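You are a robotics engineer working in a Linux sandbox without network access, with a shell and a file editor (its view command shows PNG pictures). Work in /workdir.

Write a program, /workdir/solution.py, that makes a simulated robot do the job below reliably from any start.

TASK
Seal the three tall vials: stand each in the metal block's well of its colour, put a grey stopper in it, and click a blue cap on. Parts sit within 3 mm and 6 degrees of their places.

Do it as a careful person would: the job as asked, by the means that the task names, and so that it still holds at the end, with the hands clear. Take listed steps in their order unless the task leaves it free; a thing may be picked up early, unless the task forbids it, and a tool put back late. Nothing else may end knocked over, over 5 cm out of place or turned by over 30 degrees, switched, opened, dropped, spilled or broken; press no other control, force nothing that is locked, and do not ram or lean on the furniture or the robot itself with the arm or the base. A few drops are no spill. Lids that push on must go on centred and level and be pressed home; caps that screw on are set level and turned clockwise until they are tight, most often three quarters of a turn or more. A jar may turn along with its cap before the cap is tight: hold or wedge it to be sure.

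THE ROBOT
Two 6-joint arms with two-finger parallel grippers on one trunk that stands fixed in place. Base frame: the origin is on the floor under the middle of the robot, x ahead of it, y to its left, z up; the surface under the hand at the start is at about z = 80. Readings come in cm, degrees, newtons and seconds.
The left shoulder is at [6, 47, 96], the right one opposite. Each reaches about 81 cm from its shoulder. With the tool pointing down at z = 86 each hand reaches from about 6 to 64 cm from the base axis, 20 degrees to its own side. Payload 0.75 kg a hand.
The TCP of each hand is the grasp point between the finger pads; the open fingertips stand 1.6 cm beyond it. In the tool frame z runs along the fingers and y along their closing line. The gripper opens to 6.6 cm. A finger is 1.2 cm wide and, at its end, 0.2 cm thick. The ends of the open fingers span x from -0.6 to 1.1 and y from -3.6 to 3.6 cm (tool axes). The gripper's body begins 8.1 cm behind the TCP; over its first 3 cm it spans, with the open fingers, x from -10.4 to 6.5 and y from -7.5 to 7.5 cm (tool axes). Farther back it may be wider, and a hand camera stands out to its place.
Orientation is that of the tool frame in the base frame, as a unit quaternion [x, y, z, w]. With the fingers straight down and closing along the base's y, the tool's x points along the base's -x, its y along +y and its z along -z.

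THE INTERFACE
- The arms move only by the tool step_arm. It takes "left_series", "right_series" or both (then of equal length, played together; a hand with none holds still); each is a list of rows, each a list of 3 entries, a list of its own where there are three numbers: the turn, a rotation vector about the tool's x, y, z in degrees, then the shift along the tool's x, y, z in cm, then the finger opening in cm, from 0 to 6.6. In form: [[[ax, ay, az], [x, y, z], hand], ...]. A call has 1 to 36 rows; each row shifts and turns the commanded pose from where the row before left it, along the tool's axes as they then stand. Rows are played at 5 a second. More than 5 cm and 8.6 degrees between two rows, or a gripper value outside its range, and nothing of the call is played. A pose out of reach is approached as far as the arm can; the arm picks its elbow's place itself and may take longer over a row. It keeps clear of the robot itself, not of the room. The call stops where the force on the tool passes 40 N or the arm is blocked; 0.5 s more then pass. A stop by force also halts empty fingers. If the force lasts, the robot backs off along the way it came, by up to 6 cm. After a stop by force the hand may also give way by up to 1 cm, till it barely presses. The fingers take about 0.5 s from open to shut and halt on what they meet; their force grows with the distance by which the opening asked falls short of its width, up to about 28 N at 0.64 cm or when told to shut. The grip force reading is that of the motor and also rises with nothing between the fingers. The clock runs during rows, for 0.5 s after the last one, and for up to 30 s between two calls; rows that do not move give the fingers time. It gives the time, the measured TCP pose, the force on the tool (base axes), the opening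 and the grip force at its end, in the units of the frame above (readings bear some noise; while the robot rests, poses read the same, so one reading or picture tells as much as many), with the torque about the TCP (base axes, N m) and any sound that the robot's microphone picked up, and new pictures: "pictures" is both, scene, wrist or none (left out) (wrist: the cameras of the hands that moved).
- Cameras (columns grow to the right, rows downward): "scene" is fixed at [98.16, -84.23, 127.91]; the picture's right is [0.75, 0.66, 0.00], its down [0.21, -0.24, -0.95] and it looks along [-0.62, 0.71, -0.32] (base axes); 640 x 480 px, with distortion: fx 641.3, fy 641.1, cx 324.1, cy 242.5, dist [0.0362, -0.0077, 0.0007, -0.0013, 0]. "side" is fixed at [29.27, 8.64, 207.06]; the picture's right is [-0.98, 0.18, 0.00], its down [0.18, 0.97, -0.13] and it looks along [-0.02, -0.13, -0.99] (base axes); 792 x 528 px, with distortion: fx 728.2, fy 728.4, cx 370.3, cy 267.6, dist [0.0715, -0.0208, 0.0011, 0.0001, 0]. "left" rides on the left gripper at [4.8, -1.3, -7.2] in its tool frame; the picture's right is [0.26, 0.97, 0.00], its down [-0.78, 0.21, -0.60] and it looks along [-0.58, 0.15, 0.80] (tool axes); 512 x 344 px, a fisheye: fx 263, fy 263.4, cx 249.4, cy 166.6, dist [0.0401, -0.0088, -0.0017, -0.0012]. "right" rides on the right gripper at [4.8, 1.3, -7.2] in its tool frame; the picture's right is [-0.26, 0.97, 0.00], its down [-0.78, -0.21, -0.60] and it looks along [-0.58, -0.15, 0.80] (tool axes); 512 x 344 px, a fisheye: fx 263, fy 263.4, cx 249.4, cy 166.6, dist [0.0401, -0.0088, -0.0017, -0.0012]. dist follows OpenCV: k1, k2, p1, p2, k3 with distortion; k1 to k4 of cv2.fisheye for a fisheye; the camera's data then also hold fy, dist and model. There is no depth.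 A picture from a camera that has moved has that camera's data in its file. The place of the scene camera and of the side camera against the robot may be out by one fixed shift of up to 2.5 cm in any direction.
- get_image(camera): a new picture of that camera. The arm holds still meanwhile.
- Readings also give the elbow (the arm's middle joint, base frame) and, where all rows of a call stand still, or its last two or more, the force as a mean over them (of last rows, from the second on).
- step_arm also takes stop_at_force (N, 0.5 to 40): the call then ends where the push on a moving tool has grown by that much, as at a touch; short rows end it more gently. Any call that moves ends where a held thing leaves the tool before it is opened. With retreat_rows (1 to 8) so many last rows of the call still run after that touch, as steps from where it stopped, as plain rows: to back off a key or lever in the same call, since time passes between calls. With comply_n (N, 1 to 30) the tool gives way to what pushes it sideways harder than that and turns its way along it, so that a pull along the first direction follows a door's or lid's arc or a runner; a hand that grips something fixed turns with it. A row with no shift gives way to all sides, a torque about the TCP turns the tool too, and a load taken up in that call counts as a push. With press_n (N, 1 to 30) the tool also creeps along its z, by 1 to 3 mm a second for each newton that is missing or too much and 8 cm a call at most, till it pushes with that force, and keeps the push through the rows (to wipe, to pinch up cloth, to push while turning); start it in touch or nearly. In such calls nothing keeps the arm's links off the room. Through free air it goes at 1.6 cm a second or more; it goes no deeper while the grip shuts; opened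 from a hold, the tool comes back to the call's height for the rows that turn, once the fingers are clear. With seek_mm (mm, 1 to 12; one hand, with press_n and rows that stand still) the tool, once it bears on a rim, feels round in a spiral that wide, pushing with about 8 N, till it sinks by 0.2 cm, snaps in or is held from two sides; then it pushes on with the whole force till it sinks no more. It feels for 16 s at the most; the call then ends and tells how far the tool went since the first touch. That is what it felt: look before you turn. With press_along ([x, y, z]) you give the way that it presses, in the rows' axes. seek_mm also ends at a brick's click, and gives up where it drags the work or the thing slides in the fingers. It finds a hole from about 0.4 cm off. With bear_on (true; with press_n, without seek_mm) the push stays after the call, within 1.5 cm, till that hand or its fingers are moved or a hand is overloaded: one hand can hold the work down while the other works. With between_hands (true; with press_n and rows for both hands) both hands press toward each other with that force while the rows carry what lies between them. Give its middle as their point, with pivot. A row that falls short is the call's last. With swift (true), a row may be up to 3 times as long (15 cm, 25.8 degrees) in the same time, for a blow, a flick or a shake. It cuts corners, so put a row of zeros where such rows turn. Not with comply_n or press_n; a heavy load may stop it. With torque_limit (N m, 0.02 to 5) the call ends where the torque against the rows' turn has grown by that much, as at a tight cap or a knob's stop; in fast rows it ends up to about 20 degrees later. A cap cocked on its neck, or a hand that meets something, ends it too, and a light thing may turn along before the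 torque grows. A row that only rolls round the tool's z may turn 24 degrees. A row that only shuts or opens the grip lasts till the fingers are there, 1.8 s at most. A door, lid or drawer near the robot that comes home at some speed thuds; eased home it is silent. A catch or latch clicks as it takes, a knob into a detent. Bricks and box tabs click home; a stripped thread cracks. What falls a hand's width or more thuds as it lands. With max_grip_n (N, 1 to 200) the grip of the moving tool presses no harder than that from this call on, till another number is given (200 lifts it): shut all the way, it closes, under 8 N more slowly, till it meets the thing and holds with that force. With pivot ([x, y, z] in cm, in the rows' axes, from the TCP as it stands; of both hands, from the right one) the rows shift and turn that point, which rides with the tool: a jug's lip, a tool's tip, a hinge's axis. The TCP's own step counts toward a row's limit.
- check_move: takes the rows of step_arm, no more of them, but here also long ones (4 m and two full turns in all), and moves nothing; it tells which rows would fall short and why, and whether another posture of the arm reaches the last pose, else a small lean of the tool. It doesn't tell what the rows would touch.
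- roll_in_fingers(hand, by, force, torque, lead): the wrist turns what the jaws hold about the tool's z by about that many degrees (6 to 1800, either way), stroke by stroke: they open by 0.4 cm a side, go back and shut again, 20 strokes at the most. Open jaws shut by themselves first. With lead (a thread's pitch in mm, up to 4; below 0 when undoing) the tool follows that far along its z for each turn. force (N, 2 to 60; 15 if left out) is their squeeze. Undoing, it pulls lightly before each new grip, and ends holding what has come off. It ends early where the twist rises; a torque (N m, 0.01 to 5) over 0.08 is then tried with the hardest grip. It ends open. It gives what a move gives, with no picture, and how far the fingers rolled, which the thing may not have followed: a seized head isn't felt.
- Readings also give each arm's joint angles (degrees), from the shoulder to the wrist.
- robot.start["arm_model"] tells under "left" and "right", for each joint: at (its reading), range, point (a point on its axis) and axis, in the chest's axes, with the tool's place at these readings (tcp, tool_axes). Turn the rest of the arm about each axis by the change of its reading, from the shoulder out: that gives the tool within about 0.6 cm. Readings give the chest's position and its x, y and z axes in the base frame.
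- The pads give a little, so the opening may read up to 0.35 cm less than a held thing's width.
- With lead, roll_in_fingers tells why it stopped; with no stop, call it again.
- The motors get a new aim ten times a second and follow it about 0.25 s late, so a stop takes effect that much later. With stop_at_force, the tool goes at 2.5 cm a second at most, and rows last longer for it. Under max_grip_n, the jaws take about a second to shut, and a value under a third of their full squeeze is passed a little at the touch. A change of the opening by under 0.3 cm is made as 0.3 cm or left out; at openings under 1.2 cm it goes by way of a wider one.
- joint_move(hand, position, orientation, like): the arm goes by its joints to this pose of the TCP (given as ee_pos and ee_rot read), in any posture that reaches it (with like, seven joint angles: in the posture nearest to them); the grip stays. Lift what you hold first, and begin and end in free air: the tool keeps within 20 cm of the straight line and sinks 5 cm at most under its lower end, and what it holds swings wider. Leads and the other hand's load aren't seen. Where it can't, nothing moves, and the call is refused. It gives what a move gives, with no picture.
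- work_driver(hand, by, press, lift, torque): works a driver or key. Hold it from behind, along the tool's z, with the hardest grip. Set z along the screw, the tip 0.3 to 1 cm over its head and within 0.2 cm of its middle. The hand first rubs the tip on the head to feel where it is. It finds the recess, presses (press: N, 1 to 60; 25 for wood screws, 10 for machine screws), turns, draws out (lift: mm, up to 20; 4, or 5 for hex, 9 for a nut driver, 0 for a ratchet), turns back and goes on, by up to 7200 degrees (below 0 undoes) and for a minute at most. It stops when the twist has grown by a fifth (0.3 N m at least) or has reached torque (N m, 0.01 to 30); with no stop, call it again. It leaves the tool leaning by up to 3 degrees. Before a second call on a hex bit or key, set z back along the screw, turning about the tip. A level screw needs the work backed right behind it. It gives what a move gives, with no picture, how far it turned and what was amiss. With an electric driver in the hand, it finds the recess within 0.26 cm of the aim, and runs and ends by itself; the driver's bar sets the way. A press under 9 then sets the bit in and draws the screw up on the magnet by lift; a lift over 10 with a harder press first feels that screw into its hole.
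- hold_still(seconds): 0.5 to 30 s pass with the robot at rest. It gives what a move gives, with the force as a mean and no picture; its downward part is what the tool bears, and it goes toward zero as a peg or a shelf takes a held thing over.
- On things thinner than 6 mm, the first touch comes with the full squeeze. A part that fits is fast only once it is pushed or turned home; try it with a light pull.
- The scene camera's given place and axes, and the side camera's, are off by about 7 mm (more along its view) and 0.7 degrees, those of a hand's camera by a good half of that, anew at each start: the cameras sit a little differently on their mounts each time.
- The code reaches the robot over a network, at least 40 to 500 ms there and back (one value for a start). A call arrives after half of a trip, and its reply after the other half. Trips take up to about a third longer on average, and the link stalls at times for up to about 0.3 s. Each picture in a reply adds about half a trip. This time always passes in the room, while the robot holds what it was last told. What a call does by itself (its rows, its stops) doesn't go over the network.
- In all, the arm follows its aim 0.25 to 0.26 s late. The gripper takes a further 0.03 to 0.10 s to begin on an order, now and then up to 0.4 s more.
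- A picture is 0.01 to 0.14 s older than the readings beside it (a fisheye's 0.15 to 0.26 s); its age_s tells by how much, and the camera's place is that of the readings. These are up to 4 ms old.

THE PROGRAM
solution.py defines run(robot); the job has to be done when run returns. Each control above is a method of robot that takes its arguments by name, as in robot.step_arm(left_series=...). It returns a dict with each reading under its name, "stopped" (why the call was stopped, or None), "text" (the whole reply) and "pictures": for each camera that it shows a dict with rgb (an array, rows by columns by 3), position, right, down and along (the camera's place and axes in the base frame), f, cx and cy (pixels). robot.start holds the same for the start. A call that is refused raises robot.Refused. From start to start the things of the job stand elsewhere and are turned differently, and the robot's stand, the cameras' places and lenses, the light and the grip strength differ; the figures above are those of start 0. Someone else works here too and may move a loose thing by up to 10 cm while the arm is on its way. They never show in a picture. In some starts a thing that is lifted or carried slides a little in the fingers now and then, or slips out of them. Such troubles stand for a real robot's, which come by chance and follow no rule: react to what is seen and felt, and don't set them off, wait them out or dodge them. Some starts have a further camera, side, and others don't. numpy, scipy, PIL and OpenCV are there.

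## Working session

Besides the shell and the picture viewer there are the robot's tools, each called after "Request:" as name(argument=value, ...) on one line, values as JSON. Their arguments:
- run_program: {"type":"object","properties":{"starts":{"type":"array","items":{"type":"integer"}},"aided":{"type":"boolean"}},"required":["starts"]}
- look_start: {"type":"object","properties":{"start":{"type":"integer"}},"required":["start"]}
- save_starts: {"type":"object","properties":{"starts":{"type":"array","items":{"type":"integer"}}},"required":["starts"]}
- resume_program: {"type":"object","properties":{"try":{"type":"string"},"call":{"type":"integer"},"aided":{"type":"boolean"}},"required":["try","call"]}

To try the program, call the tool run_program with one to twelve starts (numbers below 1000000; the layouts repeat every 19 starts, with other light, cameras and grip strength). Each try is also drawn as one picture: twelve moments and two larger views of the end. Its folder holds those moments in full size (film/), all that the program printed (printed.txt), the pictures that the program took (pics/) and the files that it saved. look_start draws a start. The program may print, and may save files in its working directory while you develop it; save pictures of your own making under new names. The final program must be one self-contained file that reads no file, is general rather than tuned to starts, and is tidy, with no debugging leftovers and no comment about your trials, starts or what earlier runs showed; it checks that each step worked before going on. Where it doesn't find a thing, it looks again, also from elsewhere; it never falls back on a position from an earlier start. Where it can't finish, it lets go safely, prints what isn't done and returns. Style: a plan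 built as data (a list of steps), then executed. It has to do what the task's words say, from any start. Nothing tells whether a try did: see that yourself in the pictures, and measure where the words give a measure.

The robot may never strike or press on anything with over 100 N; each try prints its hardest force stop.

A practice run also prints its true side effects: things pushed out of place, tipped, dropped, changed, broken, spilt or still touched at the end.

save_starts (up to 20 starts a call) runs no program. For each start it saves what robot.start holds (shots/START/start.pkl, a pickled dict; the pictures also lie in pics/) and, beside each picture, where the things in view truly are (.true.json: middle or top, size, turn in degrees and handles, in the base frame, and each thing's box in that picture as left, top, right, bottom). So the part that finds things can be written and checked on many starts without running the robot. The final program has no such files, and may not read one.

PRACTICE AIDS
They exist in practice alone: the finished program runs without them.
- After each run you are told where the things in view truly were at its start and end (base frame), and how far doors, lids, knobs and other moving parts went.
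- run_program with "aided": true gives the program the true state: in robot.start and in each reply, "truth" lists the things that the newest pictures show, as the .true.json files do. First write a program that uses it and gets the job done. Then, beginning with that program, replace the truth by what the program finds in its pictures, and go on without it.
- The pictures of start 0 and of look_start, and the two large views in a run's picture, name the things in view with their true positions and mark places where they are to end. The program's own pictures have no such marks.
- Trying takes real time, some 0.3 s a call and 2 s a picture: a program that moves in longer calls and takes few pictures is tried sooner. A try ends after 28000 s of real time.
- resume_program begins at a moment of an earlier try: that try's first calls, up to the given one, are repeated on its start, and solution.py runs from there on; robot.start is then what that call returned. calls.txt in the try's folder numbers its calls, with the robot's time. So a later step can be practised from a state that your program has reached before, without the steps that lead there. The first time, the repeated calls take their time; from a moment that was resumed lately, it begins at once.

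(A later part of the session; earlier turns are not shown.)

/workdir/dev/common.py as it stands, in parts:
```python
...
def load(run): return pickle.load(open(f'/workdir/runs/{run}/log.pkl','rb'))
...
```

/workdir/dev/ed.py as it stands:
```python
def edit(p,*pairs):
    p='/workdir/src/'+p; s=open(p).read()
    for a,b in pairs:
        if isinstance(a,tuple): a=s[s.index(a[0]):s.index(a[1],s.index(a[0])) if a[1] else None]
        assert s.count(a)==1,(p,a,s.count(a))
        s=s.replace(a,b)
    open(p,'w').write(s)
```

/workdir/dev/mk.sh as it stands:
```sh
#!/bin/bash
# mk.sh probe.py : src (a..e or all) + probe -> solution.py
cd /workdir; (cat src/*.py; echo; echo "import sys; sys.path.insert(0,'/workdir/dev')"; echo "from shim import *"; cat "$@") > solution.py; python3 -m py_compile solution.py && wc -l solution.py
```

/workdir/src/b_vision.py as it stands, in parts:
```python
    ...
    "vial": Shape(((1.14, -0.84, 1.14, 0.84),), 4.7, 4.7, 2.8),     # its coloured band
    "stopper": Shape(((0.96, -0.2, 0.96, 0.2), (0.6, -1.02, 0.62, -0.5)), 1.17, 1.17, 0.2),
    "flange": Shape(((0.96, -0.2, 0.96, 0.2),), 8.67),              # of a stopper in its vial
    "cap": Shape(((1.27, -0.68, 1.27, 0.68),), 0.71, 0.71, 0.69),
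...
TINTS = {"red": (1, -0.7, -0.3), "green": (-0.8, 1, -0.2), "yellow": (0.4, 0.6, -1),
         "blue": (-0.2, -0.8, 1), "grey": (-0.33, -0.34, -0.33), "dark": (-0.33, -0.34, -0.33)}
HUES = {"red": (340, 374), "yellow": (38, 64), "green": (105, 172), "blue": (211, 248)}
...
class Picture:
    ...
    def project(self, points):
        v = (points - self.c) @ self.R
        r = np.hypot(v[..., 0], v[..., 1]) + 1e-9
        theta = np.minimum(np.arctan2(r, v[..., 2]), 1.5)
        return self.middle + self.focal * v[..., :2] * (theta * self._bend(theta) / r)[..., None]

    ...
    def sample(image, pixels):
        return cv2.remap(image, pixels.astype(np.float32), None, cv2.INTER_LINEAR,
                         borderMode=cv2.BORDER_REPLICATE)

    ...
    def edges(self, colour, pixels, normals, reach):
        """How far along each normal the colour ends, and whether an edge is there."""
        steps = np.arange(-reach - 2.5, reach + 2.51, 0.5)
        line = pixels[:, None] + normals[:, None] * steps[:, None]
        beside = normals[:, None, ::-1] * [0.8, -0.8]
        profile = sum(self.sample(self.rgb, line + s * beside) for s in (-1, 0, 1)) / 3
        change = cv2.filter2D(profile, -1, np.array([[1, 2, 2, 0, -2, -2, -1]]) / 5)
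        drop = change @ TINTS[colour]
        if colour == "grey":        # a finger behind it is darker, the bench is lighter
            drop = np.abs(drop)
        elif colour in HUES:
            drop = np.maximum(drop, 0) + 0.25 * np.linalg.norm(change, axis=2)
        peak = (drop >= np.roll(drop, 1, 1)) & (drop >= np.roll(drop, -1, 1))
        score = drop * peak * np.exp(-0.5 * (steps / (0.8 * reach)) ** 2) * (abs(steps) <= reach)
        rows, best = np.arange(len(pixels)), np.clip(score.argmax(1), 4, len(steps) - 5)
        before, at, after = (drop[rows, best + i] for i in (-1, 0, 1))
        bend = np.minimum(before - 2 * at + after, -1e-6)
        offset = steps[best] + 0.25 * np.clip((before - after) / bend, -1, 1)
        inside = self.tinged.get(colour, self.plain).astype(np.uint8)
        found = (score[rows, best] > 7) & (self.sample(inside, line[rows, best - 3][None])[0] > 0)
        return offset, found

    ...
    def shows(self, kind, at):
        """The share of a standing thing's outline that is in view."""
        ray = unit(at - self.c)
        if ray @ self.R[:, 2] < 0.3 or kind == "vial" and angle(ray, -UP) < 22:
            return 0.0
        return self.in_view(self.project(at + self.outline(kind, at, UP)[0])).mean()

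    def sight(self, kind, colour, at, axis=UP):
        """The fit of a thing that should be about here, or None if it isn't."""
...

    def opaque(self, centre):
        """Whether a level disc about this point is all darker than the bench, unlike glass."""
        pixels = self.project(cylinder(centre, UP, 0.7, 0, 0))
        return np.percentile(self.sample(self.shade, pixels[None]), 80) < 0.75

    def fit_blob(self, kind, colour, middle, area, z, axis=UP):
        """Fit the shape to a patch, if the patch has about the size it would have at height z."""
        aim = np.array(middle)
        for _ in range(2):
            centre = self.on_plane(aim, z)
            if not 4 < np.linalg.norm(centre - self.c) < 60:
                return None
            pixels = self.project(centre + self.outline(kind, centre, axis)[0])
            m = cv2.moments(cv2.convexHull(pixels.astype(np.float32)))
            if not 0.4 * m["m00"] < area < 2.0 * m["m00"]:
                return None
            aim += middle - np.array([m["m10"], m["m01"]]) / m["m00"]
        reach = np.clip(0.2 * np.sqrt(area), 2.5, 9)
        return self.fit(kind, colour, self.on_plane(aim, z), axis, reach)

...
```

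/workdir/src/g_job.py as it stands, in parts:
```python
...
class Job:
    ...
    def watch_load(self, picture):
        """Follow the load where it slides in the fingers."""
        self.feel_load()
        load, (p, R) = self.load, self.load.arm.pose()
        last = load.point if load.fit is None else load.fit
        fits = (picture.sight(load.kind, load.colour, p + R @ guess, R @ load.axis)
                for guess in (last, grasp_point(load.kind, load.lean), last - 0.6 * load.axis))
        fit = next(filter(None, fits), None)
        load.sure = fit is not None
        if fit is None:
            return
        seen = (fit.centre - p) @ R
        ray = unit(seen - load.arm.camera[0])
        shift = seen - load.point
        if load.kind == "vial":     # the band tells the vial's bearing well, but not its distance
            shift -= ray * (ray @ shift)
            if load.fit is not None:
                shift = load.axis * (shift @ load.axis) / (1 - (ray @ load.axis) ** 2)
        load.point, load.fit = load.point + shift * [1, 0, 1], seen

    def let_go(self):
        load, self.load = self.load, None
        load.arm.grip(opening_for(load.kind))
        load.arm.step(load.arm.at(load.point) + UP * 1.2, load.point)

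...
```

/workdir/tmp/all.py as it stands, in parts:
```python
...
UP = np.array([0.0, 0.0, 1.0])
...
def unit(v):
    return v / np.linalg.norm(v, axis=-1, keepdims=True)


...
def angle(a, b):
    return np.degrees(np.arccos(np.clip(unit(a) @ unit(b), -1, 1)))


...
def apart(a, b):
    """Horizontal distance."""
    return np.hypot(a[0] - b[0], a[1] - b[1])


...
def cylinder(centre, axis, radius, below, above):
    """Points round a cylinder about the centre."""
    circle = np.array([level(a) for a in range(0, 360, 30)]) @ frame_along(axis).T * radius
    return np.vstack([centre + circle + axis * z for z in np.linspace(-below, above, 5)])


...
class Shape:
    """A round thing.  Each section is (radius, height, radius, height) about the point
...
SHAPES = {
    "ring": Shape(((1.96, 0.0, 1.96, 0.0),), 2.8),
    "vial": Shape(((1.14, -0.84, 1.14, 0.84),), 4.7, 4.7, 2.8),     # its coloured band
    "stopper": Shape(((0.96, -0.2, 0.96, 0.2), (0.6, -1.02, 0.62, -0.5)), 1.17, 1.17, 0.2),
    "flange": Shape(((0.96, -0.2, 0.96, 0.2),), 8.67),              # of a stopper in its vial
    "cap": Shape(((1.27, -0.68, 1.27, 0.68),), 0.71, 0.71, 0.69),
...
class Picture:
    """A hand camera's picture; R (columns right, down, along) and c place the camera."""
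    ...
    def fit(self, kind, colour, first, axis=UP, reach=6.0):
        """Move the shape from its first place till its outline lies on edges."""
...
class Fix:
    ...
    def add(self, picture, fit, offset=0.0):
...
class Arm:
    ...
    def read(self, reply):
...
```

View /workdir/tmp/a.png

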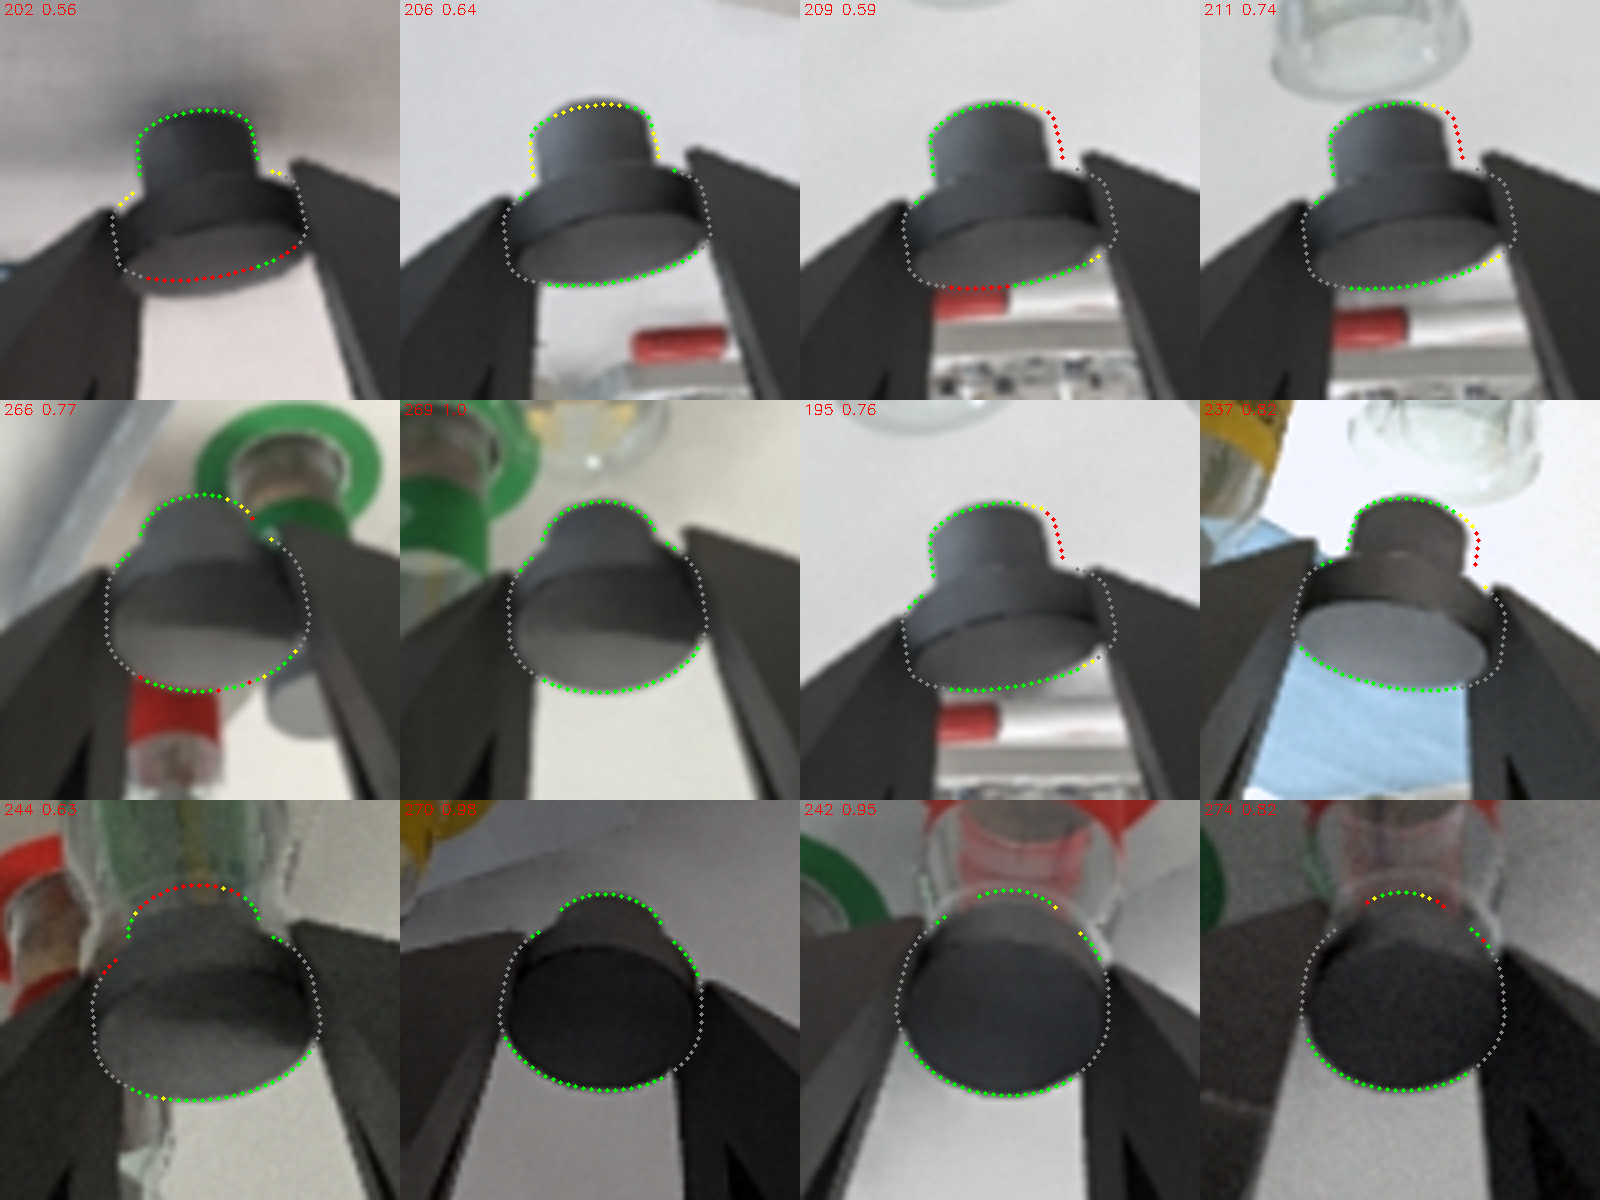

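```bash
cd /workdir/dev && cat > shapefit.py <<'E'
from common import *
from scipy.optimize import minimize
import random
V=[]
for d in sorted(sum([glob.glob(f'/workdir/runs/{int(a):03d}_*') for a in sys.argv[1:]],[])):
    try: S=pickle.load(open(d+'/sights.pkl','rb')); L=pickle.load(open(d+'/log.pkl','rb'))
    except Exception: continue
    C=[s for s in S if s['kind']=='stopper' and s['ok'] and s['true'] and np.linalg.norm(s['at']-s['c'])<11.5 and s['at'][2]>90]
    random.seed(1); random.shuffle(C); C.sort(key=lambda s:-round(angle(s['at']-s['c'],-UP)/10))
    for s in C[:2]+C[-1:]:
        pic=Picture(list(L[s['n']][2]['pictures'].values())[0]); pic.c,pic.R=s['c'],s['R']; pic.hidden=np.unpackbits(s['hidden']).reshape(pic.hidden.shape)
        V.append((pic,s))
print(len(V),np.histogram([angle(s['at']-s['c'],-UP) for p,s in V],[0,35,45,55,65,90])[0])
def ev(x,show=False):
    h,r0,z0,r1,z1=x; SHAPES['stopper']=Shape(((.96,-h,.96,h),(r0,z0,r1,z1)),1.17,1.17,.2); out=[]
    for pic,s in V:
        f=pic.fit('stopper','grey',s['at'],s['axis'],4.0); ray=unit(s['at']-pic.c)
        out.append((f.agreement,f.scatter,(f.centre-s['true'][0])@ray,f.centre[2]-s['true'][0][2],angle(ray,-UP)) if f else (0,1,0,0,0))
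    o=np.array(out); c=((1-o[:,0])*.8+o[:,0]*o[:,1]**2).mean()
    if show:
        print(np.round(x,3),'cost %.3f'%c,o.mean(0),o.std(0))
        for lo,hi in((0,40),(40,55),(55,90)): m=(o[:,4]>lo)&(o[:,4]<=hi); print('   ',lo,m.sum(),o[m].mean(0),o[m].std(0))
    return c
x=np.array([.2,.6,-1.02,.62,-.5]); ev(x,1)
for x in([.2,.55,-1.17,.6,-.2],):
    r=minimize(ev,x,method='Nelder-Mead',options=dict(maxfev=220,initial_simplex=np.vstack([x,x+np.diag([.03,.04,.08,.04,-.3])]))); ev(r.x,1)
E
time python3 shapefit.py 19 20 21
```

```text
69 [ 6 21 29  9  4]
[ 0.2   0.6  -1.02  0.62 -0.5 ] cost 0.127 [ 0.94  0.29 -0.02  0.   46.54] [0.1  0.05 0.28 0.08 9.72]
    0 19 [ 0.96  0.27 -0.09 -0.04 35.06] [0.07 0.04 0.27 0.08 4.41]
    40 37 [ 0.96  0.27  0.02 -0.01 47.31] [0.06 0.04 0.3  0.06 3.64]
    55 13 [ 0.84  0.35 -0.05  0.09 61.1 ] [0.13 0.04 0.23 0.06 5.36]
[ 0.26  0.59 -1.11  0.63  0.13] cost 0.071 [ 0.97  0.21  0.39 -0.27 46.54] [0.07 0.06 0.29 0.08 9.72]
    0 19 [ 0.96  0.25  0.21 -0.29 35.06] [0.08 0.05 0.24 0.07 4.41]
    40 37 [ 0.97  0.18  0.44 -0.3  47.31] [0.06 0.04 0.31 0.06 3.64]
    55 13 [ 0.97  0.24  0.5  -0.18 61.1 ] [0.06 0.08 0.19 0.06 5.36]
real	1m20.241s
user	1m18.935s
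sys	0m1.041s
```

```bash
cd /workdir/dev && cat > shapefit.py <<'E'
from common import *
from scipy.optimize import minimize
import random
V=[]
for d in sorted(sum([glob.glob(f'/workdir/runs/{int(a):03d}_*') for a in sys.argv[1:]],[])):
    try: S=pickle.load(open(d+'/sights.pkl','rb')); L=pickle.load(open(d+'/log.pkl','rb'))
    except Exception: continue
    for held in(0,1):
      C=[s for s in S if s['kind']=='stopper' and s['ok'] and s['true'] and np.linalg.norm(s['at']-s['c'])<13 and (s['at'][2]>90 if held else s['at'][2]<82 and np.linalg.norm(s['at']-s['c'])>10.4)]
      random.seed(1); random.shuffle(C); C.sort(key=lambda s:-round(angle(s['at']-s['c'],-UP)/10))
      for s in C[:1]+C[-1:]:
        pic=Picture(list(L[s['n']][2]['pictures'].values())[0]); pic.c,pic.R=s['c'],s['R']; pic.hidden=np.unpackbits(s['hidden']).reshape(pic.hidden.shape); pic.masks=dict.fromkeys(pic.masks)
        V.append((pic,s,held))
def ev(x,show=False):
    rf,h,r0,z0,r1=x; SHAPES['stopper']=Shape(((rf,-h,rf,h),(r0,z0,r1,-h)),1.17,1.17,.2); out=[]
    for pic,s,held in V:
        f=pic.fit('stopper','grey',s['at'],s['axis'],4.0); ray=unit(s['at']-pic.c)
        out.append((f.agreement,f.scatter,f.centre[2]+h-s['true'][0][2]-.2,angle(ray,-UP),held) if f else (0,1,0,0,0))
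    o=np.array(out); c=((1-o[:,0])*.8+o[:,0]*o[:,1]**2).mean()+1.0*(o[:,2].clip(-.3,.3)**2).mean()
    if show:
        print(np.round(x,3),'cost %.3f'%c,o.mean(0),o.std(0))
        for held in(0,1):
          for lo,hi in((0,40),(40,55),(55,90)): m=(o[:,3]>lo)&(o[:,3]<=hi)&(o[:,4]==held); print('   ',lo,m.sum(),o[m].mean(0),o[m].std(0)[:3])
    return c
x=np.array([.96,.2,.6,-1.02,.62]); ev(x,1)
for x in([.95,.24,.57,-1.07,.6],):
    r=minimize(ev,x,method='Nelder-Mead',options=dict(maxfev=200,initial_simplex=np.vstack([x,x+np.diag([.02,.02,.03,.06,.03])]))); ev(r.x,1)
E
time python3 shapefit.py 19 20 21; python3 - <<'E'
import json,glob
print([t for t in json.load(open(glob.glob('/workdir/shots/0/pics/*side.true.json')[0])) if 'stopper' in t['name']][:1]) if glob.glob('/workdir/shots/0/pics/*side.true.json') else print(glob.glob('/workdir/shots/0/*'))
E
```

```text
[ 0.96  0.2   0.6  -1.02  0.62] cost 0.089 [ 0.97  0.23  0.04 41.19  0.52] [0.07 0.07 0.09 9.77 0.5 ]
    0 28 [ 0.99  0.17  0.1  32.41  0.  ] [0.02 0.05 0.06]
    40 12 [ 1.    0.16  0.06 45.71  0.  ] [0.01 0.04 0.06]
    55 2 [ 0.96  0.27  0.03 58.48  0.  ] [0.03 0.01 0.02]
    0 16 [ 0.97  0.28 -0.05 34.64  1.  ] [0.04 0.05 0.08]
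    40 23 [ 0.96  0.26  0.01 46.73  1.  ] [0.07 0.03 0.07]
    55 7 [ 0.84  0.34  0.08 60.39  1.  ] [0.12 0.03 0.07]
[ 0.96  0.21  0.57 -1.09  0.61] cost 0.068 [ 0.98  0.21 -0.02 41.19  0.52] [0.04 0.05 0.09 9.77 0.5 ]
    0 28 [ 0.99  0.19  0.05 32.41  0.  ] [0.02 0.05 0.06]
    40 12 [ 1.    0.19  0.   45.71  0.  ] [0.01 0.02 0.07]
    55 2 [ 1.    0.22 -0.   58.48  0.  ] [0.   0.01 0.02]
    0 16 [ 0.97  0.27 -0.1  34.64  1.  ] [0.04 0.04 0.08]
    40 23 [ 0.98  0.21 -0.06 46.73  1.  ] [0.05 0.04 0.06]
    55 7 [ 0.98  0.25 -0.   60.39  1.  ] [0.04 0.05 0.06]
real	1m23.958s
user	1m23.239s
sys	0m0.663s
Traceback (most recent call last):
  File "<stdin>", line 2, in <module>
TypeError: string indices must be integers, not 'str'
```

```bash
cd /workdir/dev && python3 - <<'E'
from ed import edit
edit('b_vision.py',('Shape(((0.96, -0.2, 0.96, 0.2), (0.6, -1.02, 0.62, -0.5)), 1.17, 1.17, 0.2)','Shape(((0.96, -0.21, 0.96, 0.21), (0.57, -1.09, 0.61, -0.21)), 1.17, 1.17, 0.2)'),
('Shape(((0.96, -0.2, 0.96, 0.2),), 8.67),  ','Shape(((0.96, -0.21, 0.96, 0.21),), 8.67),'))
edit('g_job.py',(('        seen = (fit.centre - p) @ R','    def let_go'),'''        seen = (fit.centre - p) @ R
        ray = unit(seen - load.arm.camera[0])
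        shift = seen - load.point
        shift -= ray * (ray @ shift)        # a fit tells the bearing better than the distance
        if load.fit is not None:
            shift = load.axis * (shift @ load.axis) / (1 - (ray @ load.axis) ** 2)
        if load.kind != "vial" and fit.agreement > 0.85:
            shift += (seen - load.point - shift) / 2
        load.point, load.fit = load.point + shift * [1, 0, 1], seen

'''))
E
python3 zoomfit.py flange 21:36 248 19:23 257 21:36 251 19:23 260
```

```text
248 [-0.11 -0.01  0.03]
256 [-0.11  0.03  0.03]
248 [-0.11 -0.01  0.03]
256 [-0.11  0.03  0.03]
```

View /workdir/tmp/a.png

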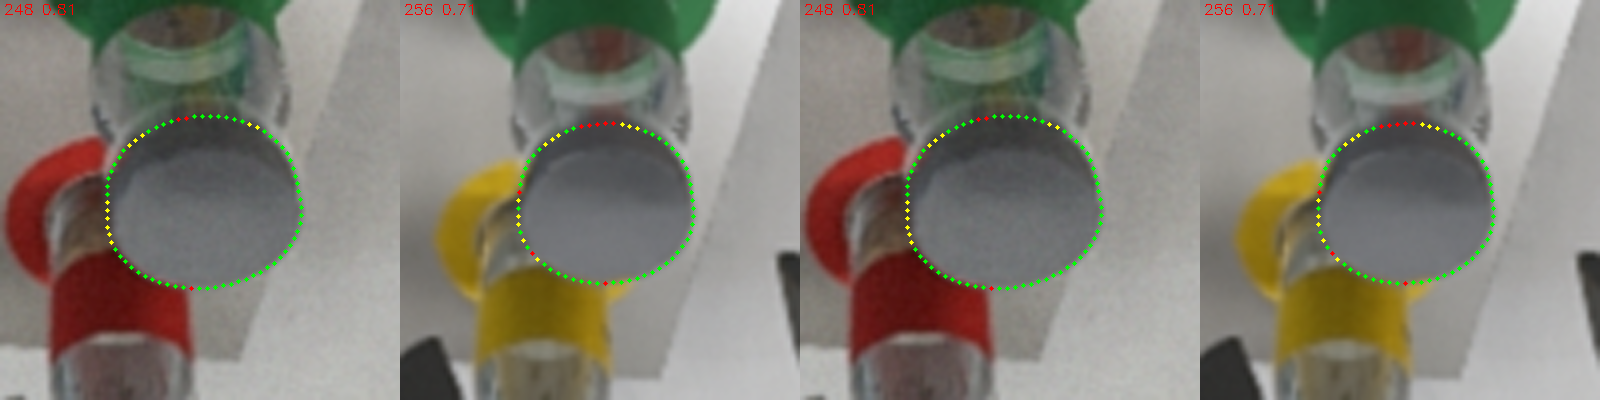

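```bash
cd /workdir/dev && python3 - <<'E'
from ed import edit
edit('b_vision.py',(('        drop = change @ TINTS[colour]','        peak = (drop'),'''        drop, contrast = change @ TINTS[colour], np.linalg.norm(change, axis=2)
        if colour == "grey":        # what lies behind it may be lighter, darker or coloured
            drop = 0.58 * contrast
        elif colour in HUES:
            drop = np.maximum(drop, 0) + 0.25 * contrast
'''))
E
cat > flangeeval.py <<'E'
from common import *
O={}; exec(''.join(open(f).read() for f in sorted(glob.glob('/workdir/src_v2/*.py'))),O)
D={0:[],1:[]}
for d in sorted(sum([glob.glob(f'/workdir/runs/{int(a):03d}_*') for a in sys.argv[1:]],[])):
    try: S=pickle.load(open(d+'/sights.pkl','rb')); L=pickle.load(open(d+'/log.pkl','rb'))
    except Exception: continue
    done=set()
    for s in S:
        if s['n'] in done: continue
        if s['kind']=='flange': at=s['at']
        elif s['kind']=='vial' and abs(s['at'][2]-85.55)<.25 and np.linalg.norm(s['at']-s['c'])>11: at=s['at']+UP*3.12
        else: continue
        T=L[s['n']][2].get('truth') or []
        near=[t for t in T if ('rubber' in t['name'] or 'snap' in t['name']) and apart(t['centre'],at)<1 and t['centre'][2]<89]
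        if any('snap' in t['name'] for t in near): continue
        seated=int(bool(near))
        if seated!=(s['kind']=='flange'): continue
        done.add(s['n']); row=[]
        for C in(O['Picture'],Picture):
            pic=C(list(L[s['n']][2]['pictures'].values())[0]); pic.c,pic.R=s['c'],s['R']; pic.hidden=np.unpackbits(s['hidden']).reshape(pic.hidden.shape)
            f=pic.sight('flange','grey',at); row.append(f.agreement if f else 0)
        if pic.shows('flange',at)<.8: continue
        c=(f.centre if f else at)+UP*.2; px=pic.project(np.vstack([cylinder(c,UP,r,0,0)[:12] for r in(.25,.7)]))[None]
        rgb=pic.sample(cv2.GaussianBlur(pic.rgb,(0,0),.8),px)[0]; sh=pic.sample(pic.shade,px)[0]
        D[seated].append(row+[np.percentile(sh,80),np.percentile(np.ptp(rgb,axis=1)/rgb.max(1),90),rgb.mean(1).std()/rgb.mean(),pic.sample(pic.plain.astype(np.uint8),px).mean(),int(d.split('start')[1]),s['n']])
pickle.dump(D,open('/workdir/tmp/fl.pkl','wb'))
for k,v in D.items():
    v=np.array(v); print(k,len(v),(v[:,:2]>0).sum(0),(v[:,:2]>.7).sum(0)); print(np.percentile(v[v[:,1]>0][:,:6],[0,2,10,50,90,98,100],axis=0))
E
python3 flangeeval.py 19 20 21
```

```text
0 90 [40 44] [10 12]
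[[0.   0.55 0.56 0.02 0.03 0.83]
 [0.   0.55 0.7  0.03 0.03 0.83]
 [0.   0.56 0.81 0.03 0.03 0.92]
 [0.63 0.64 0.91 0.09 0.13 1.  ]
 [0.79 0.76 0.95 0.2  0.3  1.  ]
 [0.84 0.81 0.97 0.29 0.36 1.  ]
 [0.85 0.84 0.99 0.29 0.38 1.  ]]
1 114 [114 114] [111 113]
[[0.62 0.67 0.41 0.01 0.   1.  ]
 [0.7  0.74 0.43 0.03 0.01 1.  ]
 [0.75 0.78 0.48 0.04 0.01 1.  ]
 [0.85 0.89 0.6  0.06 0.02 1.  ]
 [0.99 1.   0.7  0.09 0.06 1.  ]
 [1.   1.   0.74 0.1  0.11 1.  ]
 [1.   1.   0.77 0.12 0.17 1.  ]]
```

```bash
cd /workdir/dev && python3 - <<'E'
import pickle,numpy as np
np.set_printoptions(suppress=True,precision=2,linewidth=200)
D=pickle.load(open('/workdir/tmp/fl.pkl','rb')); E=np.array(D[0]); S=np.array(D[1]); E=E[E[:,1]>0]
print(E[E[:,2]<.86]); print(S[(S[:,2]>.72)|(S[:,4]>.09)|(S[:,1]<.75)])
E
```

```text
[[  0.58   0.56   0.84   0.1    0.26   0.96  25.    93.  ]
 [  0.61   0.63   0.82   0.1    0.2    1.    26.   133.  ]
 [  0.7    0.7    0.81   0.09   0.23   0.96  27.   135.  ]
 [  0.62   0.64   0.56   0.28   0.29   0.83  27.   235.  ]
 [  0.68   0.67   0.72   0.25   0.21   0.88  29.    94.  ]
 [  0.6    0.55   0.75   0.16   0.19   0.92  29.   175.  ]
 [  0.58   0.58   0.79   0.29   0.16   0.83  32.   133.  ]
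 [  0.     0.57   0.81   0.14   0.23   0.92  34.   133.  ]
 [  0.56   0.6    0.81   0.1    0.25   1.    40.   139.  ]]
[[  0.85   0.92   0.46   0.1    0.11   1.    22.   339.  ]
 [  0.8    0.83   0.48   0.07   0.09   1.    22.   381.  ]
 [  0.83   0.85   0.6    0.05   0.11   1.    23.   224.  ]
 [  0.67   0.7    0.71   0.05   0.11   1.    23.   256.  ]
 [  0.8    0.81   0.75   0.05   0.01   1.    23.   275.  ]
 [  0.62   0.67   0.56   0.03   0.02   1.    24.   379.  ]
 [  0.87   0.87   0.73   0.05   0.02   1.    28.   208.  ]
 [  0.73   0.74   0.56   0.05   0.03   1.    29.   286.  ]
 [  0.7    0.74   0.53   0.05   0.01   1.    32.   303.  ]
 [  0.76   0.85   0.72   0.07   0.02   1.    34.   296.  ]
 [  0.78   0.78   0.42   0.09   0.17   1.    34.   299.  ]
 [  0.82   0.85   0.73   0.02   0.07   1.    37.   284.  ]
 [  0.78   0.82   0.77   0.05   0.09   1.    36.   248.  ]
 [  0.71   0.75   0.74   0.06   0.03   1.    36.   303.  ]]
```

```bash
cd /workdir/dev && python3 - <<'E'
from ed import edit
edit('b_vision.py',(('    def opaque(','    def fit_blob'),'''    def opaque(self, centre):
        """Whether a level disc about this point is of one shade, darker than the bench."""
        disc = np.vstack([cylinder(centre, UP, radius, 0, 0) for radius in (0.25, 0.7)])
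        shade = self.sample(self.shade, self.project(disc)[None])
        return np.percentile(shade, 80) < 0.82 and shade.std() < 0.09

'''))
E
cd ..; dev/mk.sh dev/trace.py
```

```text
1624 solution.py
```

Request:
run_program(starts=[41,42,43,44,45,46,47,48], aided=true)

```text
start 41: the program ran to its end; ended at 633 s after 450 calls; force stops 0; side effects: none; picture: runs/022_start41/film.png
truly, at the start (base frame, cm): sealing block middle [54.0, -8.3, 81.4], turned -102.0 degrees; wood headspace vial middle [32.3, -9.9, 83.7], turned 107.0 degrees; rubber stopper middle [51.8, -26.5, 80.7], turned -29.0 degrees; cork headspace vial middle [34.5, -2.7, 83.7], turned 127.0 degrees; rubber stopper middle [32.3, -30.9, 80.7], turned 86.0 degrees; resin headspace vial middle [51.5, 14.1, 83.7], turned 149.0 degrees; rubber stopper middle [50.2, -31.0, 80.7], turned -92.0 degrees; snap cap middle [42.9, -8.2, 80.7], turned 102.0 degrees; snap cap middle [43.1, -1.0, 80.7], turned -1.0 degrees; snap cap middle [37.7, -17.0, 80.7], turned -132.0 degrees; stopper holder middle [45.0, -23.0, 80.4], turned -90.0 degrees
truly, at the end (base frame, cm): sealing block middle [54.0, -8.3, 81.4], turned -102.0 degrees; wood headspace vial middle [55.2, -2.9, 84.6], turned 94.0 degrees; rubber stopper middle [54.0, -8.3, 88.2], turned 7.0 degrees; cork headspace vial middle [54.0, -8.2, 84.6], turned 109.0 degrees; rubber stopper middle [52.8, -13.7, 88.2], turned 100.0 degrees; resin headspace vial middle [52.8, -13.7, 84.6], turned 105.0 degrees; rubber stopper middle [55.2, -2.9, 88.2], turned -52.0 degrees; snap cap middle [55.2, -2.9, 88.5], turned 107.0 degrees; snap cap middle [54.0, -8.2, 88.5], turned 8.0 degrees; snap cap middle [52.8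, -13.7, 88.5], turned -130.0 degrees; stopper holder middle [45.0, -23.0, 80.4], turned -90.0 degrees
truly, parts that move: top drawer slides from 0 (shut) to 445 (open) mm: 0 at the start, 0 to 0 on the way, 0 at the end; balance power key slides from 0 (shut) to 2 (open) mm: -0 at the start, -0 to -0 on the way, -0 at the end; tare key slides from 0 (shut) to 2 (open) mm: -0 at the start, -0 to -0 on the way, -0 at the end; second drawer slides from 0 (shut) to 445 (open) mm: 0 at the start, 0 to 0 on the way, 0 at the end

start 42: the program ran to its end; ended at 684 s after 467 calls; force stops 0; side effects: none; picture: runs/022_start42/film.png
truly, at the start (base frame, cm): sealing block middle [51.7, -8.8, 81.4], turned 4.0 degrees; wood headspace vial middle [39.0, 3.5, 83.7], turned -18.0 degrees; rubber stopper middle [36.4, -24.4, 80.7], turned 165.0 degrees; cork headspace vial middle [49.5, 21.3, 83.7], turned 131.0 degrees; rubber stopper middle [38.3, -12.1, 80.7], turned -17.0 degrees; resin headspace vial middle [50.8, 8.0, 83.7], turned -156.0 degrees; rubber stopper middle [38.6, -16.2, 80.7], turned 137.0 degrees; snap cap middle [38.4, -2.0, 80.7], turned -48.0 degrees; snap cap middle [46.6, 0.2, 80.7], turned -169.0 degrees; snap cap middle [33.1, -1.7, 80.7], turned 70.0 degrees; vial holder middle [41.5, 15.0, 80.8], turned -90.0 degrees; stopper holder middle [45.0, -23.0, 80.4], turned -90.0 degrees; bench cloth middle [65.8, -30.2, 80.1], its own corners [[55.5, -20.2, 80.1], [55.6, -39.9, 80.1], [75.4, -39.9, 80.1], [75.3, -20.1, 80.1]], 100% lying open; bowl of water middle [65.0, 20.0, 82.5], turned -90.0 degrees; sponge middle [79.8, -38.3, 81.6]
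truly, at the end (base frame, cm): sealing block middle [51.7, -8.8, 81.4], turned 4.0 degrees; wood headspace vial middle [46.2, -9.2, 84.6], turned -36.0 degrees; rubber stopper middle [46.2, -9.2, 88.2], turned 165.0 degrees; cork headspace vial middle [51.6, -8.8, 84.6], turned 74.0 degrees; rubber stopper middle [57.2, -8.4, 88.2], turned -73.0 degrees; resin headspace vial middle [57.1, -8.4, 84.6], turned 169.0 degrees; rubber stopper middle [51.6, -8.8, 88.2], turned 127.0 degrees; snap cap middle [51.6, -8.8, 88.5], turned -33.0 degrees; snap cap middle [57.1, -8.4, 88.5], turned -140.0 degrees; snap cap middle [46.2, -9.2, 88.5], turned 45.0 degrees; stopper holder middle [45.0, -23.0, 80.4], turned -90.0 degrees
truly, parts that move: balance power key slides from 0 (shut) to 2 (open) mm: -0 at the start, -0 to -0 on the way, -0 at the end; tare key slides from 0 (shut) to 2 (open) mm: -0 at the start, -0 to -0 on the way, -0 at the end; second drawer slides from 0 (shut) to 445 (open) mm: 0 at the start, 0 to 0 on the way, 0 at the end
a place is out of reach
a place is out of reach
a place is out of reach

start 43: the program ran to its end; ended at 658 s after 455 calls; force stops 0; side effects: none; picture: runs/022_start43/film.png
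truly, at the start (base frame, cm): sealing block middle [45.8, -3.2, 81.4], turned -105.0 degrees; wood headspace vial middle [44.4, 10.6, 83.7], turned 10.0 degrees; rubber stopper middle [33.4, -2.5, 80.7], turned -87.0 degrees; cork headspace vial middle [31.9, 2.4, 83.7], turned 21.0 degrees; rubber stopper middle [30.7, -11.5, 80.7], turned 146.0 degrees; resin headspace vial middle [38.0, 28.1, 83.7], turned -125.0 degrees; rubber stopper middle [43.8, -22.3, 80.7], turned -10.0 degrees; snap cap middle [29.5, -29.2, 80.7], turned -37.0 degrees; snap cap middle [36.9, 2.5, 80.7], turned -109.0 degrees; snap cap middle [48.7, -17.9, 80.7], turned 167.0 degrees; stopper holder middle [40.0, -23.0, 80.4], turned -90.0 degrees; vial holder middle [36.5, 15.0, 80.8], turned -90.0 degrees; bench cloth middle [60.8, -30.2, 80.1], its own corners [[50.5, -20.2, 80.1], [50.6, -39.9, 80.1], [70.4, -39.9, 80.1], [70.3, -20.1, 80.1]], 100% lying open; bowl of water middle [60.0, 20.0, 82.5], turned -90.0 degrees
truly, at the end (base frame, cm): sealing block middle [45.8, -3.2, 81.4], turned -105.0 degrees; wood headspace vial middle [47.2, 2.0, 84.6], turned 4.0 degrees; rubber stopper middle [47.2, 2.0, 88.2], turned -104.0 degrees; cork headspace vial middle [45.7, -3.3, 84.6], turned 7.0 degrees; rubber stopper middle [45.7, -3.2, 88.2], turned 147.0 degrees; resin headspace vial middle [44.2, -8.6, 84.6], turned -161.0 degrees; rubber stopper middle [44.2, -8.6, 88.2], turned 33.0 degrees; snap cap middle [44.2, -8.6, 88.5], turned -29.0 degrees; snap cap middle [47.2, 2.0, 88.5], turned -91.0 degrees; snap cap middle [45.7, -3.3, 88.5], turned -163.0 degrees; stopper holder middle [40.0, -23.0, 80.4], turned -90.0 degrees
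truly, parts that move: balance power key slides from 0 (shut) to 2 (open) mm: -0 at the start, -0 to -0 on the way, -0 at the end; tare key slides from 0 (shut) to 2 (open) mm: -0 at the start, -0 to -0 on the way, -0 at the end

start 44: the program ran to its end; ended at 543 s after 399 calls; force stops 0; side effects: none; picture: runs/022_start44/film.png
truly, at the start (base frame, cm): sealing block middle [40.5, 18.3, 81.4], turned -84.0 degrees; wood headspace vial middle [22.4, 27.7, 83.7], turned -64.0 degrees; rubber stopper middle [28.2, 21.2, 80.7], turned -170.0 degrees; cork headspace vial middle [38.6, 39.3, 83.7], turned 7.0 degrees; rubber stopper middle [28.6, -5.0, 80.7], turned 132.0 degrees; resin headspace vial middle [38.3, 31.5, 83.7], turned -31.0 degrees; rubber stopper middle [28.5, 4.1, 80.7], turned 105.0 degrees; snap cap middle [41.5, 5.6, 80.7], turned -40.0 degrees; snap cap middle [42.5, -6.5, 80.7], turned 5.0 degrees; snap cap middle [25.0, 8.8, 80.7], turned 70.0 degrees; stopper holder middle [35.0, -3.0, 80.4], turned -90.0 degrees; vial holder middle [31.5, 35.0, 80.8], turned -90.0 degrees; bench cloth middle [55.8, -10.2, 80.1], its own corners [[45.5, -0.2, 80.1], [45.6, -19.9, 80.1], [65.4, -19.9, 80.1], [65.3, -0.1, 80.1]], 100% lying open; bowl of water middle [55.0, 40.0, 82.5], turned -90.0 degrees
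truly, at the end (base frame, cm): sealing block middle [40.5, 18.3, 81.4], turned -84.0 degrees; wood headspace vial middle [39.9, 23.7, 84.6], turned -67.0 degrees; rubber stopper middle [40.5, 18.2, 88.2], turned -138.0 degrees; cork headspace vial middle [40.5, 18.2, 84.6], turned -29.0 degrees; rubber stopper middle [39.8, 23.7, 88.2], turned 149.0 degrees; resin headspace vial middle [41.2, 12.8, 84.6], turned -50.0 degrees; rubber stopper middle [41.2, 12.9, 88.2], turned 112.0 degrees; snap cap middle [39.9, 23.7, 88.5], turned -40.0 degrees; snap cap middle [40.5, 18.2, 88.5], turned 2.0 degrees; snap cap middle [41.2, 12.8, 88.5], turned 80.0 degrees; vial holder middle [31.5, 35.0, 80.8], turned -90.0 degrees; bowl of water middle [55.0, 40.0, 82.5], turned -90.0 degrees
truly, parts that move: tare key slides from 0 (shut) to 2 (open) mm: -0 at the start, -0 to -0 on the way, -0 at the end; balance power key slides from 0 (shut) to 2 (open) mm: -0 at the start, -0 to -0 on the way, -0 at the end
the cap is no longer there

start 45: the program ran to its end; ended at 584 s after 398 calls; force stops 0; side effects: none; picture: runs/022_start45/film.png
truly, at the start (base frame, cm): sealing block middle [42.6, 5.1, 81.4], turned -93.0 degrees; wood headspace vial middle [29.8, 9.4, 83.7], turned -26.0 degrees; rubber stopper middle [26.2, 17.3, 80.7], turned 169.0 degrees; cork headspace vial middle [34.8, 9.9, 83.7], turned 107.0 degrees; rubber stopper middle [23.6, -3.8, 80.7], turned -10.0 degrees; resin headspace vial middle [40.5, 18.4, 83.7], turned 35.0 degrees; rubber stopper middle [35.9, 4.3, 80.7], turned -13.0 degrees; snap cap middle [40.8, -22.6, 80.7], turned -128.0 degrees; snap cap middle [43.1, -13.7, 80.7], turned 18.0 degrees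; snap cap middle [29.8, 2.0, 80.7], turned 43.0 degrees; vial holder middle [31.5, 25.0, 80.8], turned -90.0 degrees; stopper holder middle [35.0, -13.0, 80.4], turned -90.0 degrees; bowl of water middle [55.0, 30.0, 82.5], turned -90.0 degrees; bench cloth middle [55.8, -20.2, 80.1], its own corners [[45.5, -10.2, 80.1], [45.6, -29.9, 80.1], [65.4, -29.9, 80.1], [65.3, -10.2, 80.1]], 100% lying open
truly, at the end (base frame, cm): sealing block middle [42.6, 5.1, 81.4], turned -93.0 degrees; wood headspace vial middle [42.9, 10.6, 84.6], turned -34.0 degrees; rubber stopper middle [42.6, 5.2, 88.2], turned 115.0 degrees; cork headspace vial middle [42.6, 5.2, 84.6], turned 61.0 degrees; rubber stopper middle [42.9, 10.6, 88.2], turned -6.0 degrees; resin headspace vial middle [42.2, -0.4, 84.6], turned 22.0 degrees; rubber stopper middle [42.2, -0.4, 88.2], turned -71.0 degrees; snap cap middle [42.2, -0.4, 88.5], turned -82.0 degrees; snap cap middle [42.6, 5.2, 88.5], turned 41.0 degrees; snap cap middle [42.9, 10.6, 88.5], turned 50.0 degrees; vial holder middle [31.5, 25.0, 80.8], turned -90.0 degrees
truly, parts that move: balance power key slides from 0 (shut) to 2 (open) mm: -0 at the start, -0 to -0 on the way, -0 at the end; tare key slides from 0 (shut) to 2 (open) mm: -0 at the start, -0 to -0 on the way, -0 at the end

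start 46: the program ran to its end; ended at 568 s after 395 calls; force stops 0; side effects: none; picture: runs/022_start46/film.png
truly, at the start (base frame, cm): sealing block middle [42.3, 11.4, 81.4], turned 105.0 degrees; wood headspace vial middle [29.6, 7.6, 83.7], turned -14.0 degrees; rubber stopper middle [24.0, -6.9, 80.7], turned 83.0 degrees; cork headspace vial middle [25.5, 19.0, 83.7], turned 159.0 degrees; rubber stopper middle [41.8, 26.1, 80.7], turned 62.0 degrees; resin headspace vial middle [39.2, 35.6, 83.7], turned 51.0 degrees; rubber stopper middle [40.8, -1.0, 80.7], turned 161.0 degrees; snap cap middle [25.3, 14.0, 80.7], turned 150.0 degrees; snap cap middle [34.2, 8.5, 80.7], turned -92.0 degrees; snap cap middle [27.1, -2.5, 80.7], turned -161.0 degrees; stopper holder middle [35.0, -8.0, 80.4], turned -90.0 degrees; bench cloth middle [55.8, -15.2, 80.1], its own corners [[45.5, -5.2, 80.1], [45.6, -24.9, 80.1], [65.4, -24.9, 80.1], [65.3, -5.2, 80.1]], 100% lying open; vial holder middle [31.5, 30.0, 80.8], turned -90.0 degrees; bowl of water middle [55.0, 35.0, 82.5], turned -90.0 degrees; sponge middle [69.7, -23.3, 81.6]
truly, at the end (base frame, cm): sealing block middle [42.3, 11.4, 81.4], turned 105.0 degrees; wood headspace vial middle [43.7, 6.1, 84.6], turned -4.0 degrees; rubber stopper middle [42.3, 11.4, 88.2], turned 127.0 degrees; cork headspace vial middle [42.3, 11.4, 84.6], turned 172.0 degrees; rubber stopper middle [40.9, 16.8, 88.2], turned 72.0 degrees; resin headspace vial middle [40.9, 16.8, 84.6], turned 35.0 degrees; rubber stopper middle [43.7, 6.1, 88.2], turned 174.0 degrees; snap cap middle [42.3, 11.4, 88.5], turned 165.0 degrees; snap cap middle [43.7, 6.1, 88.5], turned -63.0 degrees; snap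 cap middle [40.9, 16.8, 88.5], turned -146.0 degrees; vial holder middle [31.5, 30.0, 80.8], turned -90.0 degrees
truly, parts that move: balance power key slides from 0 (shut) to 2 (open) mm: -0 at the start, -0 to -0 on the way, -0 at the end; tare key slides from 0 (shut) to 2 (open) mm: -0 at the start, -0 to -0 on the way, -0 at the end

start 47: the program ran to its end; ended at 635 s after 408 calls; force stops 0; side effects: none; picture: runs/022_start47/film.png
truly, at the start (base frame, cm): sealing block middle [37.0, 5.9, 81.4], turned -91.0 degrees; wood headspace vial middle [39.2, 24.3, 83.7], turned 44.0 degrees; rubber stopper middle [28.8, -8.3, 80.7], turned -144.0 degrees; cork headspace vial middle [48.0, 19.2, 83.7], turned -121.0 degrees; rubber stopper middle [47.3, -21.9, 80.7], turned -34.0 degrees; resin headspace vial middle [48.3, 27.8, 83.7], turned 32.0 degrees; rubber stopper middle [48.5, -16.8, 80.7], turned -161.0 degrees; snap cap middle [29.7, 1.1, 80.7], turned 12.0 degrees; snap cap middle [29.9, -16.2, 80.7], turned -142.0 degrees; snap cap middle [44.6, 0.7, 80.7], turned -77.0 degrees; stopper holder middle [40.0, -13.0, 80.4], turned -90.0 degrees; vial holder middle [35.3, 25.0, 80.8], turned -102.0 degrees; bench cloth middle [60.8, -20.2, 80.1], its own corners [[50.5, -10.2, 80.1], [50.6, -29.9, 80.1], [70.4, -29.9, 80.1], [70.3, -10.1, 80.1]], 100% lying open; bowl of water middle [60.0, 30.0, 82.5], turned -90.0 degrees; top drawer middle [54.8, 2.0, 64.1], slid to 0.0 (shut 0.0, open 44.5)
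truly, at the end (base frame, cm): sealing block middle [37.0, 5.9, 81.4], turned -91.0 degrees; wood headspace vial middle [37.0, 11.4, 84.6], turned 22.0 degrees; rubber stopper middle [37.0, 11.3, 88.2], turned -118.0 degrees; cork headspace vial middle [37.0, 5.9, 84.6], turned -148.0 degrees; rubber stopper middle [37.0, 5.9, 88.2], turned -5.0 degrees; resin headspace vial middle [37.0, 0.4, 84.6], turned -1.0 degrees; rubber stopper middle [36.9, 0.4, 88.2], turned -151.0 degrees; snap cap middle [37.0, 5.9, 88.5], turned -39.0 degrees; snap cap middle [37.0, 0.4, 88.5], turned -137.0 degrees; snap cap middle [37.0, 11.4, 88.5], turned -6.0 degrees; vial holder middle [35.0, 25.1, 80.8], turned -101.0 degrees
truly, parts that move: top drawer slides from 0 (shut) to 445 (open) mm: 0 at the start, 0 to 0 on the way, 0 at the end; balance power key slides from 0 (shut) to 2 (open) mm: -0 at the start, -0 to -0 on the way, -0 at the end; tare key slides from 0 (shut) to 2 (open) mm: -0 at the start, -0 to -0 on the way, -0 at the end; second drawer slides from 0 (shut) to 445 (open) mm: 0 at the start, 0 to 0 on the way, 0 at the end

start 48: the program ran to its end; ended at 600 s after 403 calls; force stops 0; side effects: none; picture: runs/022_start48/film.png
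truly, at the start (base frame, cm): sealing block middle [40.7, 12.9, 81.4], turned -15.0 degrees; wood headspace vial middle [35.2, 31.0, 83.7], turned 11.0 degrees; rubber stopper middle [53.0, 20.6, 80.7], turned -98.0 degrees; cork headspace vial middle [48.7, 33.3, 83.7], turned -98.0 degrees; rubber stopper middle [52.9, -6.2, 80.7], turned 132.0 degrees; resin headspace vial middle [48.0, 40.2, 83.7], turned 99.0 degrees; rubber stopper middle [37.7, -1.6, 80.7], turned -89.0 degrees; snap cap middle [35.8, -6.9, 80.7], turned 127.0 degrees; snap cap middle [53.7, 13.0, 80.7], turned -76.0 degrees; snap cap middle [50.7, 3.3, 80.7], turned 110.0 degrees; vial holder middle [41.5, 30.0, 80.8], turned -90.0 degrees; stopper holder middle [45.0, -8.0, 80.4], turned -90.0 degrees; bowl of water middle [65.0, 35.0, 82.5], turned -90.0 degrees
truly, at the end (base frame, cm): sealing block middle [40.7, 12.9, 81.4], turned -15.0 degrees; wood headspace vial middle [35.4, 14.3, 84.6], turned -8.0 degrees; rubber stopper middle [40.7, 12.9, 88.2], turned -114.0 degrees; cork headspace vial middle [40.7, 12.9, 84.6], turned -123.0 degrees; rubber stopper middle [35.4, 14.3, 88.2], turned 166.0 degrees; resin headspace vial middle [46.1, 11.5, 84.6], turned 60.0 degrees; rubber stopper middle [46.1, 11.5, 88.2], turned -60.0 degrees; snap cap middle [40.7, 12.9, 88.5], turned 154.0 degrees; snap cap middle [46.1, 11.5, 88.5], turned -23.0 degrees; snap cap middle [35.4, 14.3, 88.5], turned 116.0 degrees; vial holder middle [41.5, 30.0, 80.8], turned -90.0 degrees
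truly, parts that move: balance power key slides from 0 (shut) to 2 (open) mm: -0 at the start, -0 to -0 on the way, -0 at the end; tare key slides from 0 (shut) to 2 (open) mm: -0 at the start, -0 to -0 on the way, -0 at the end
```

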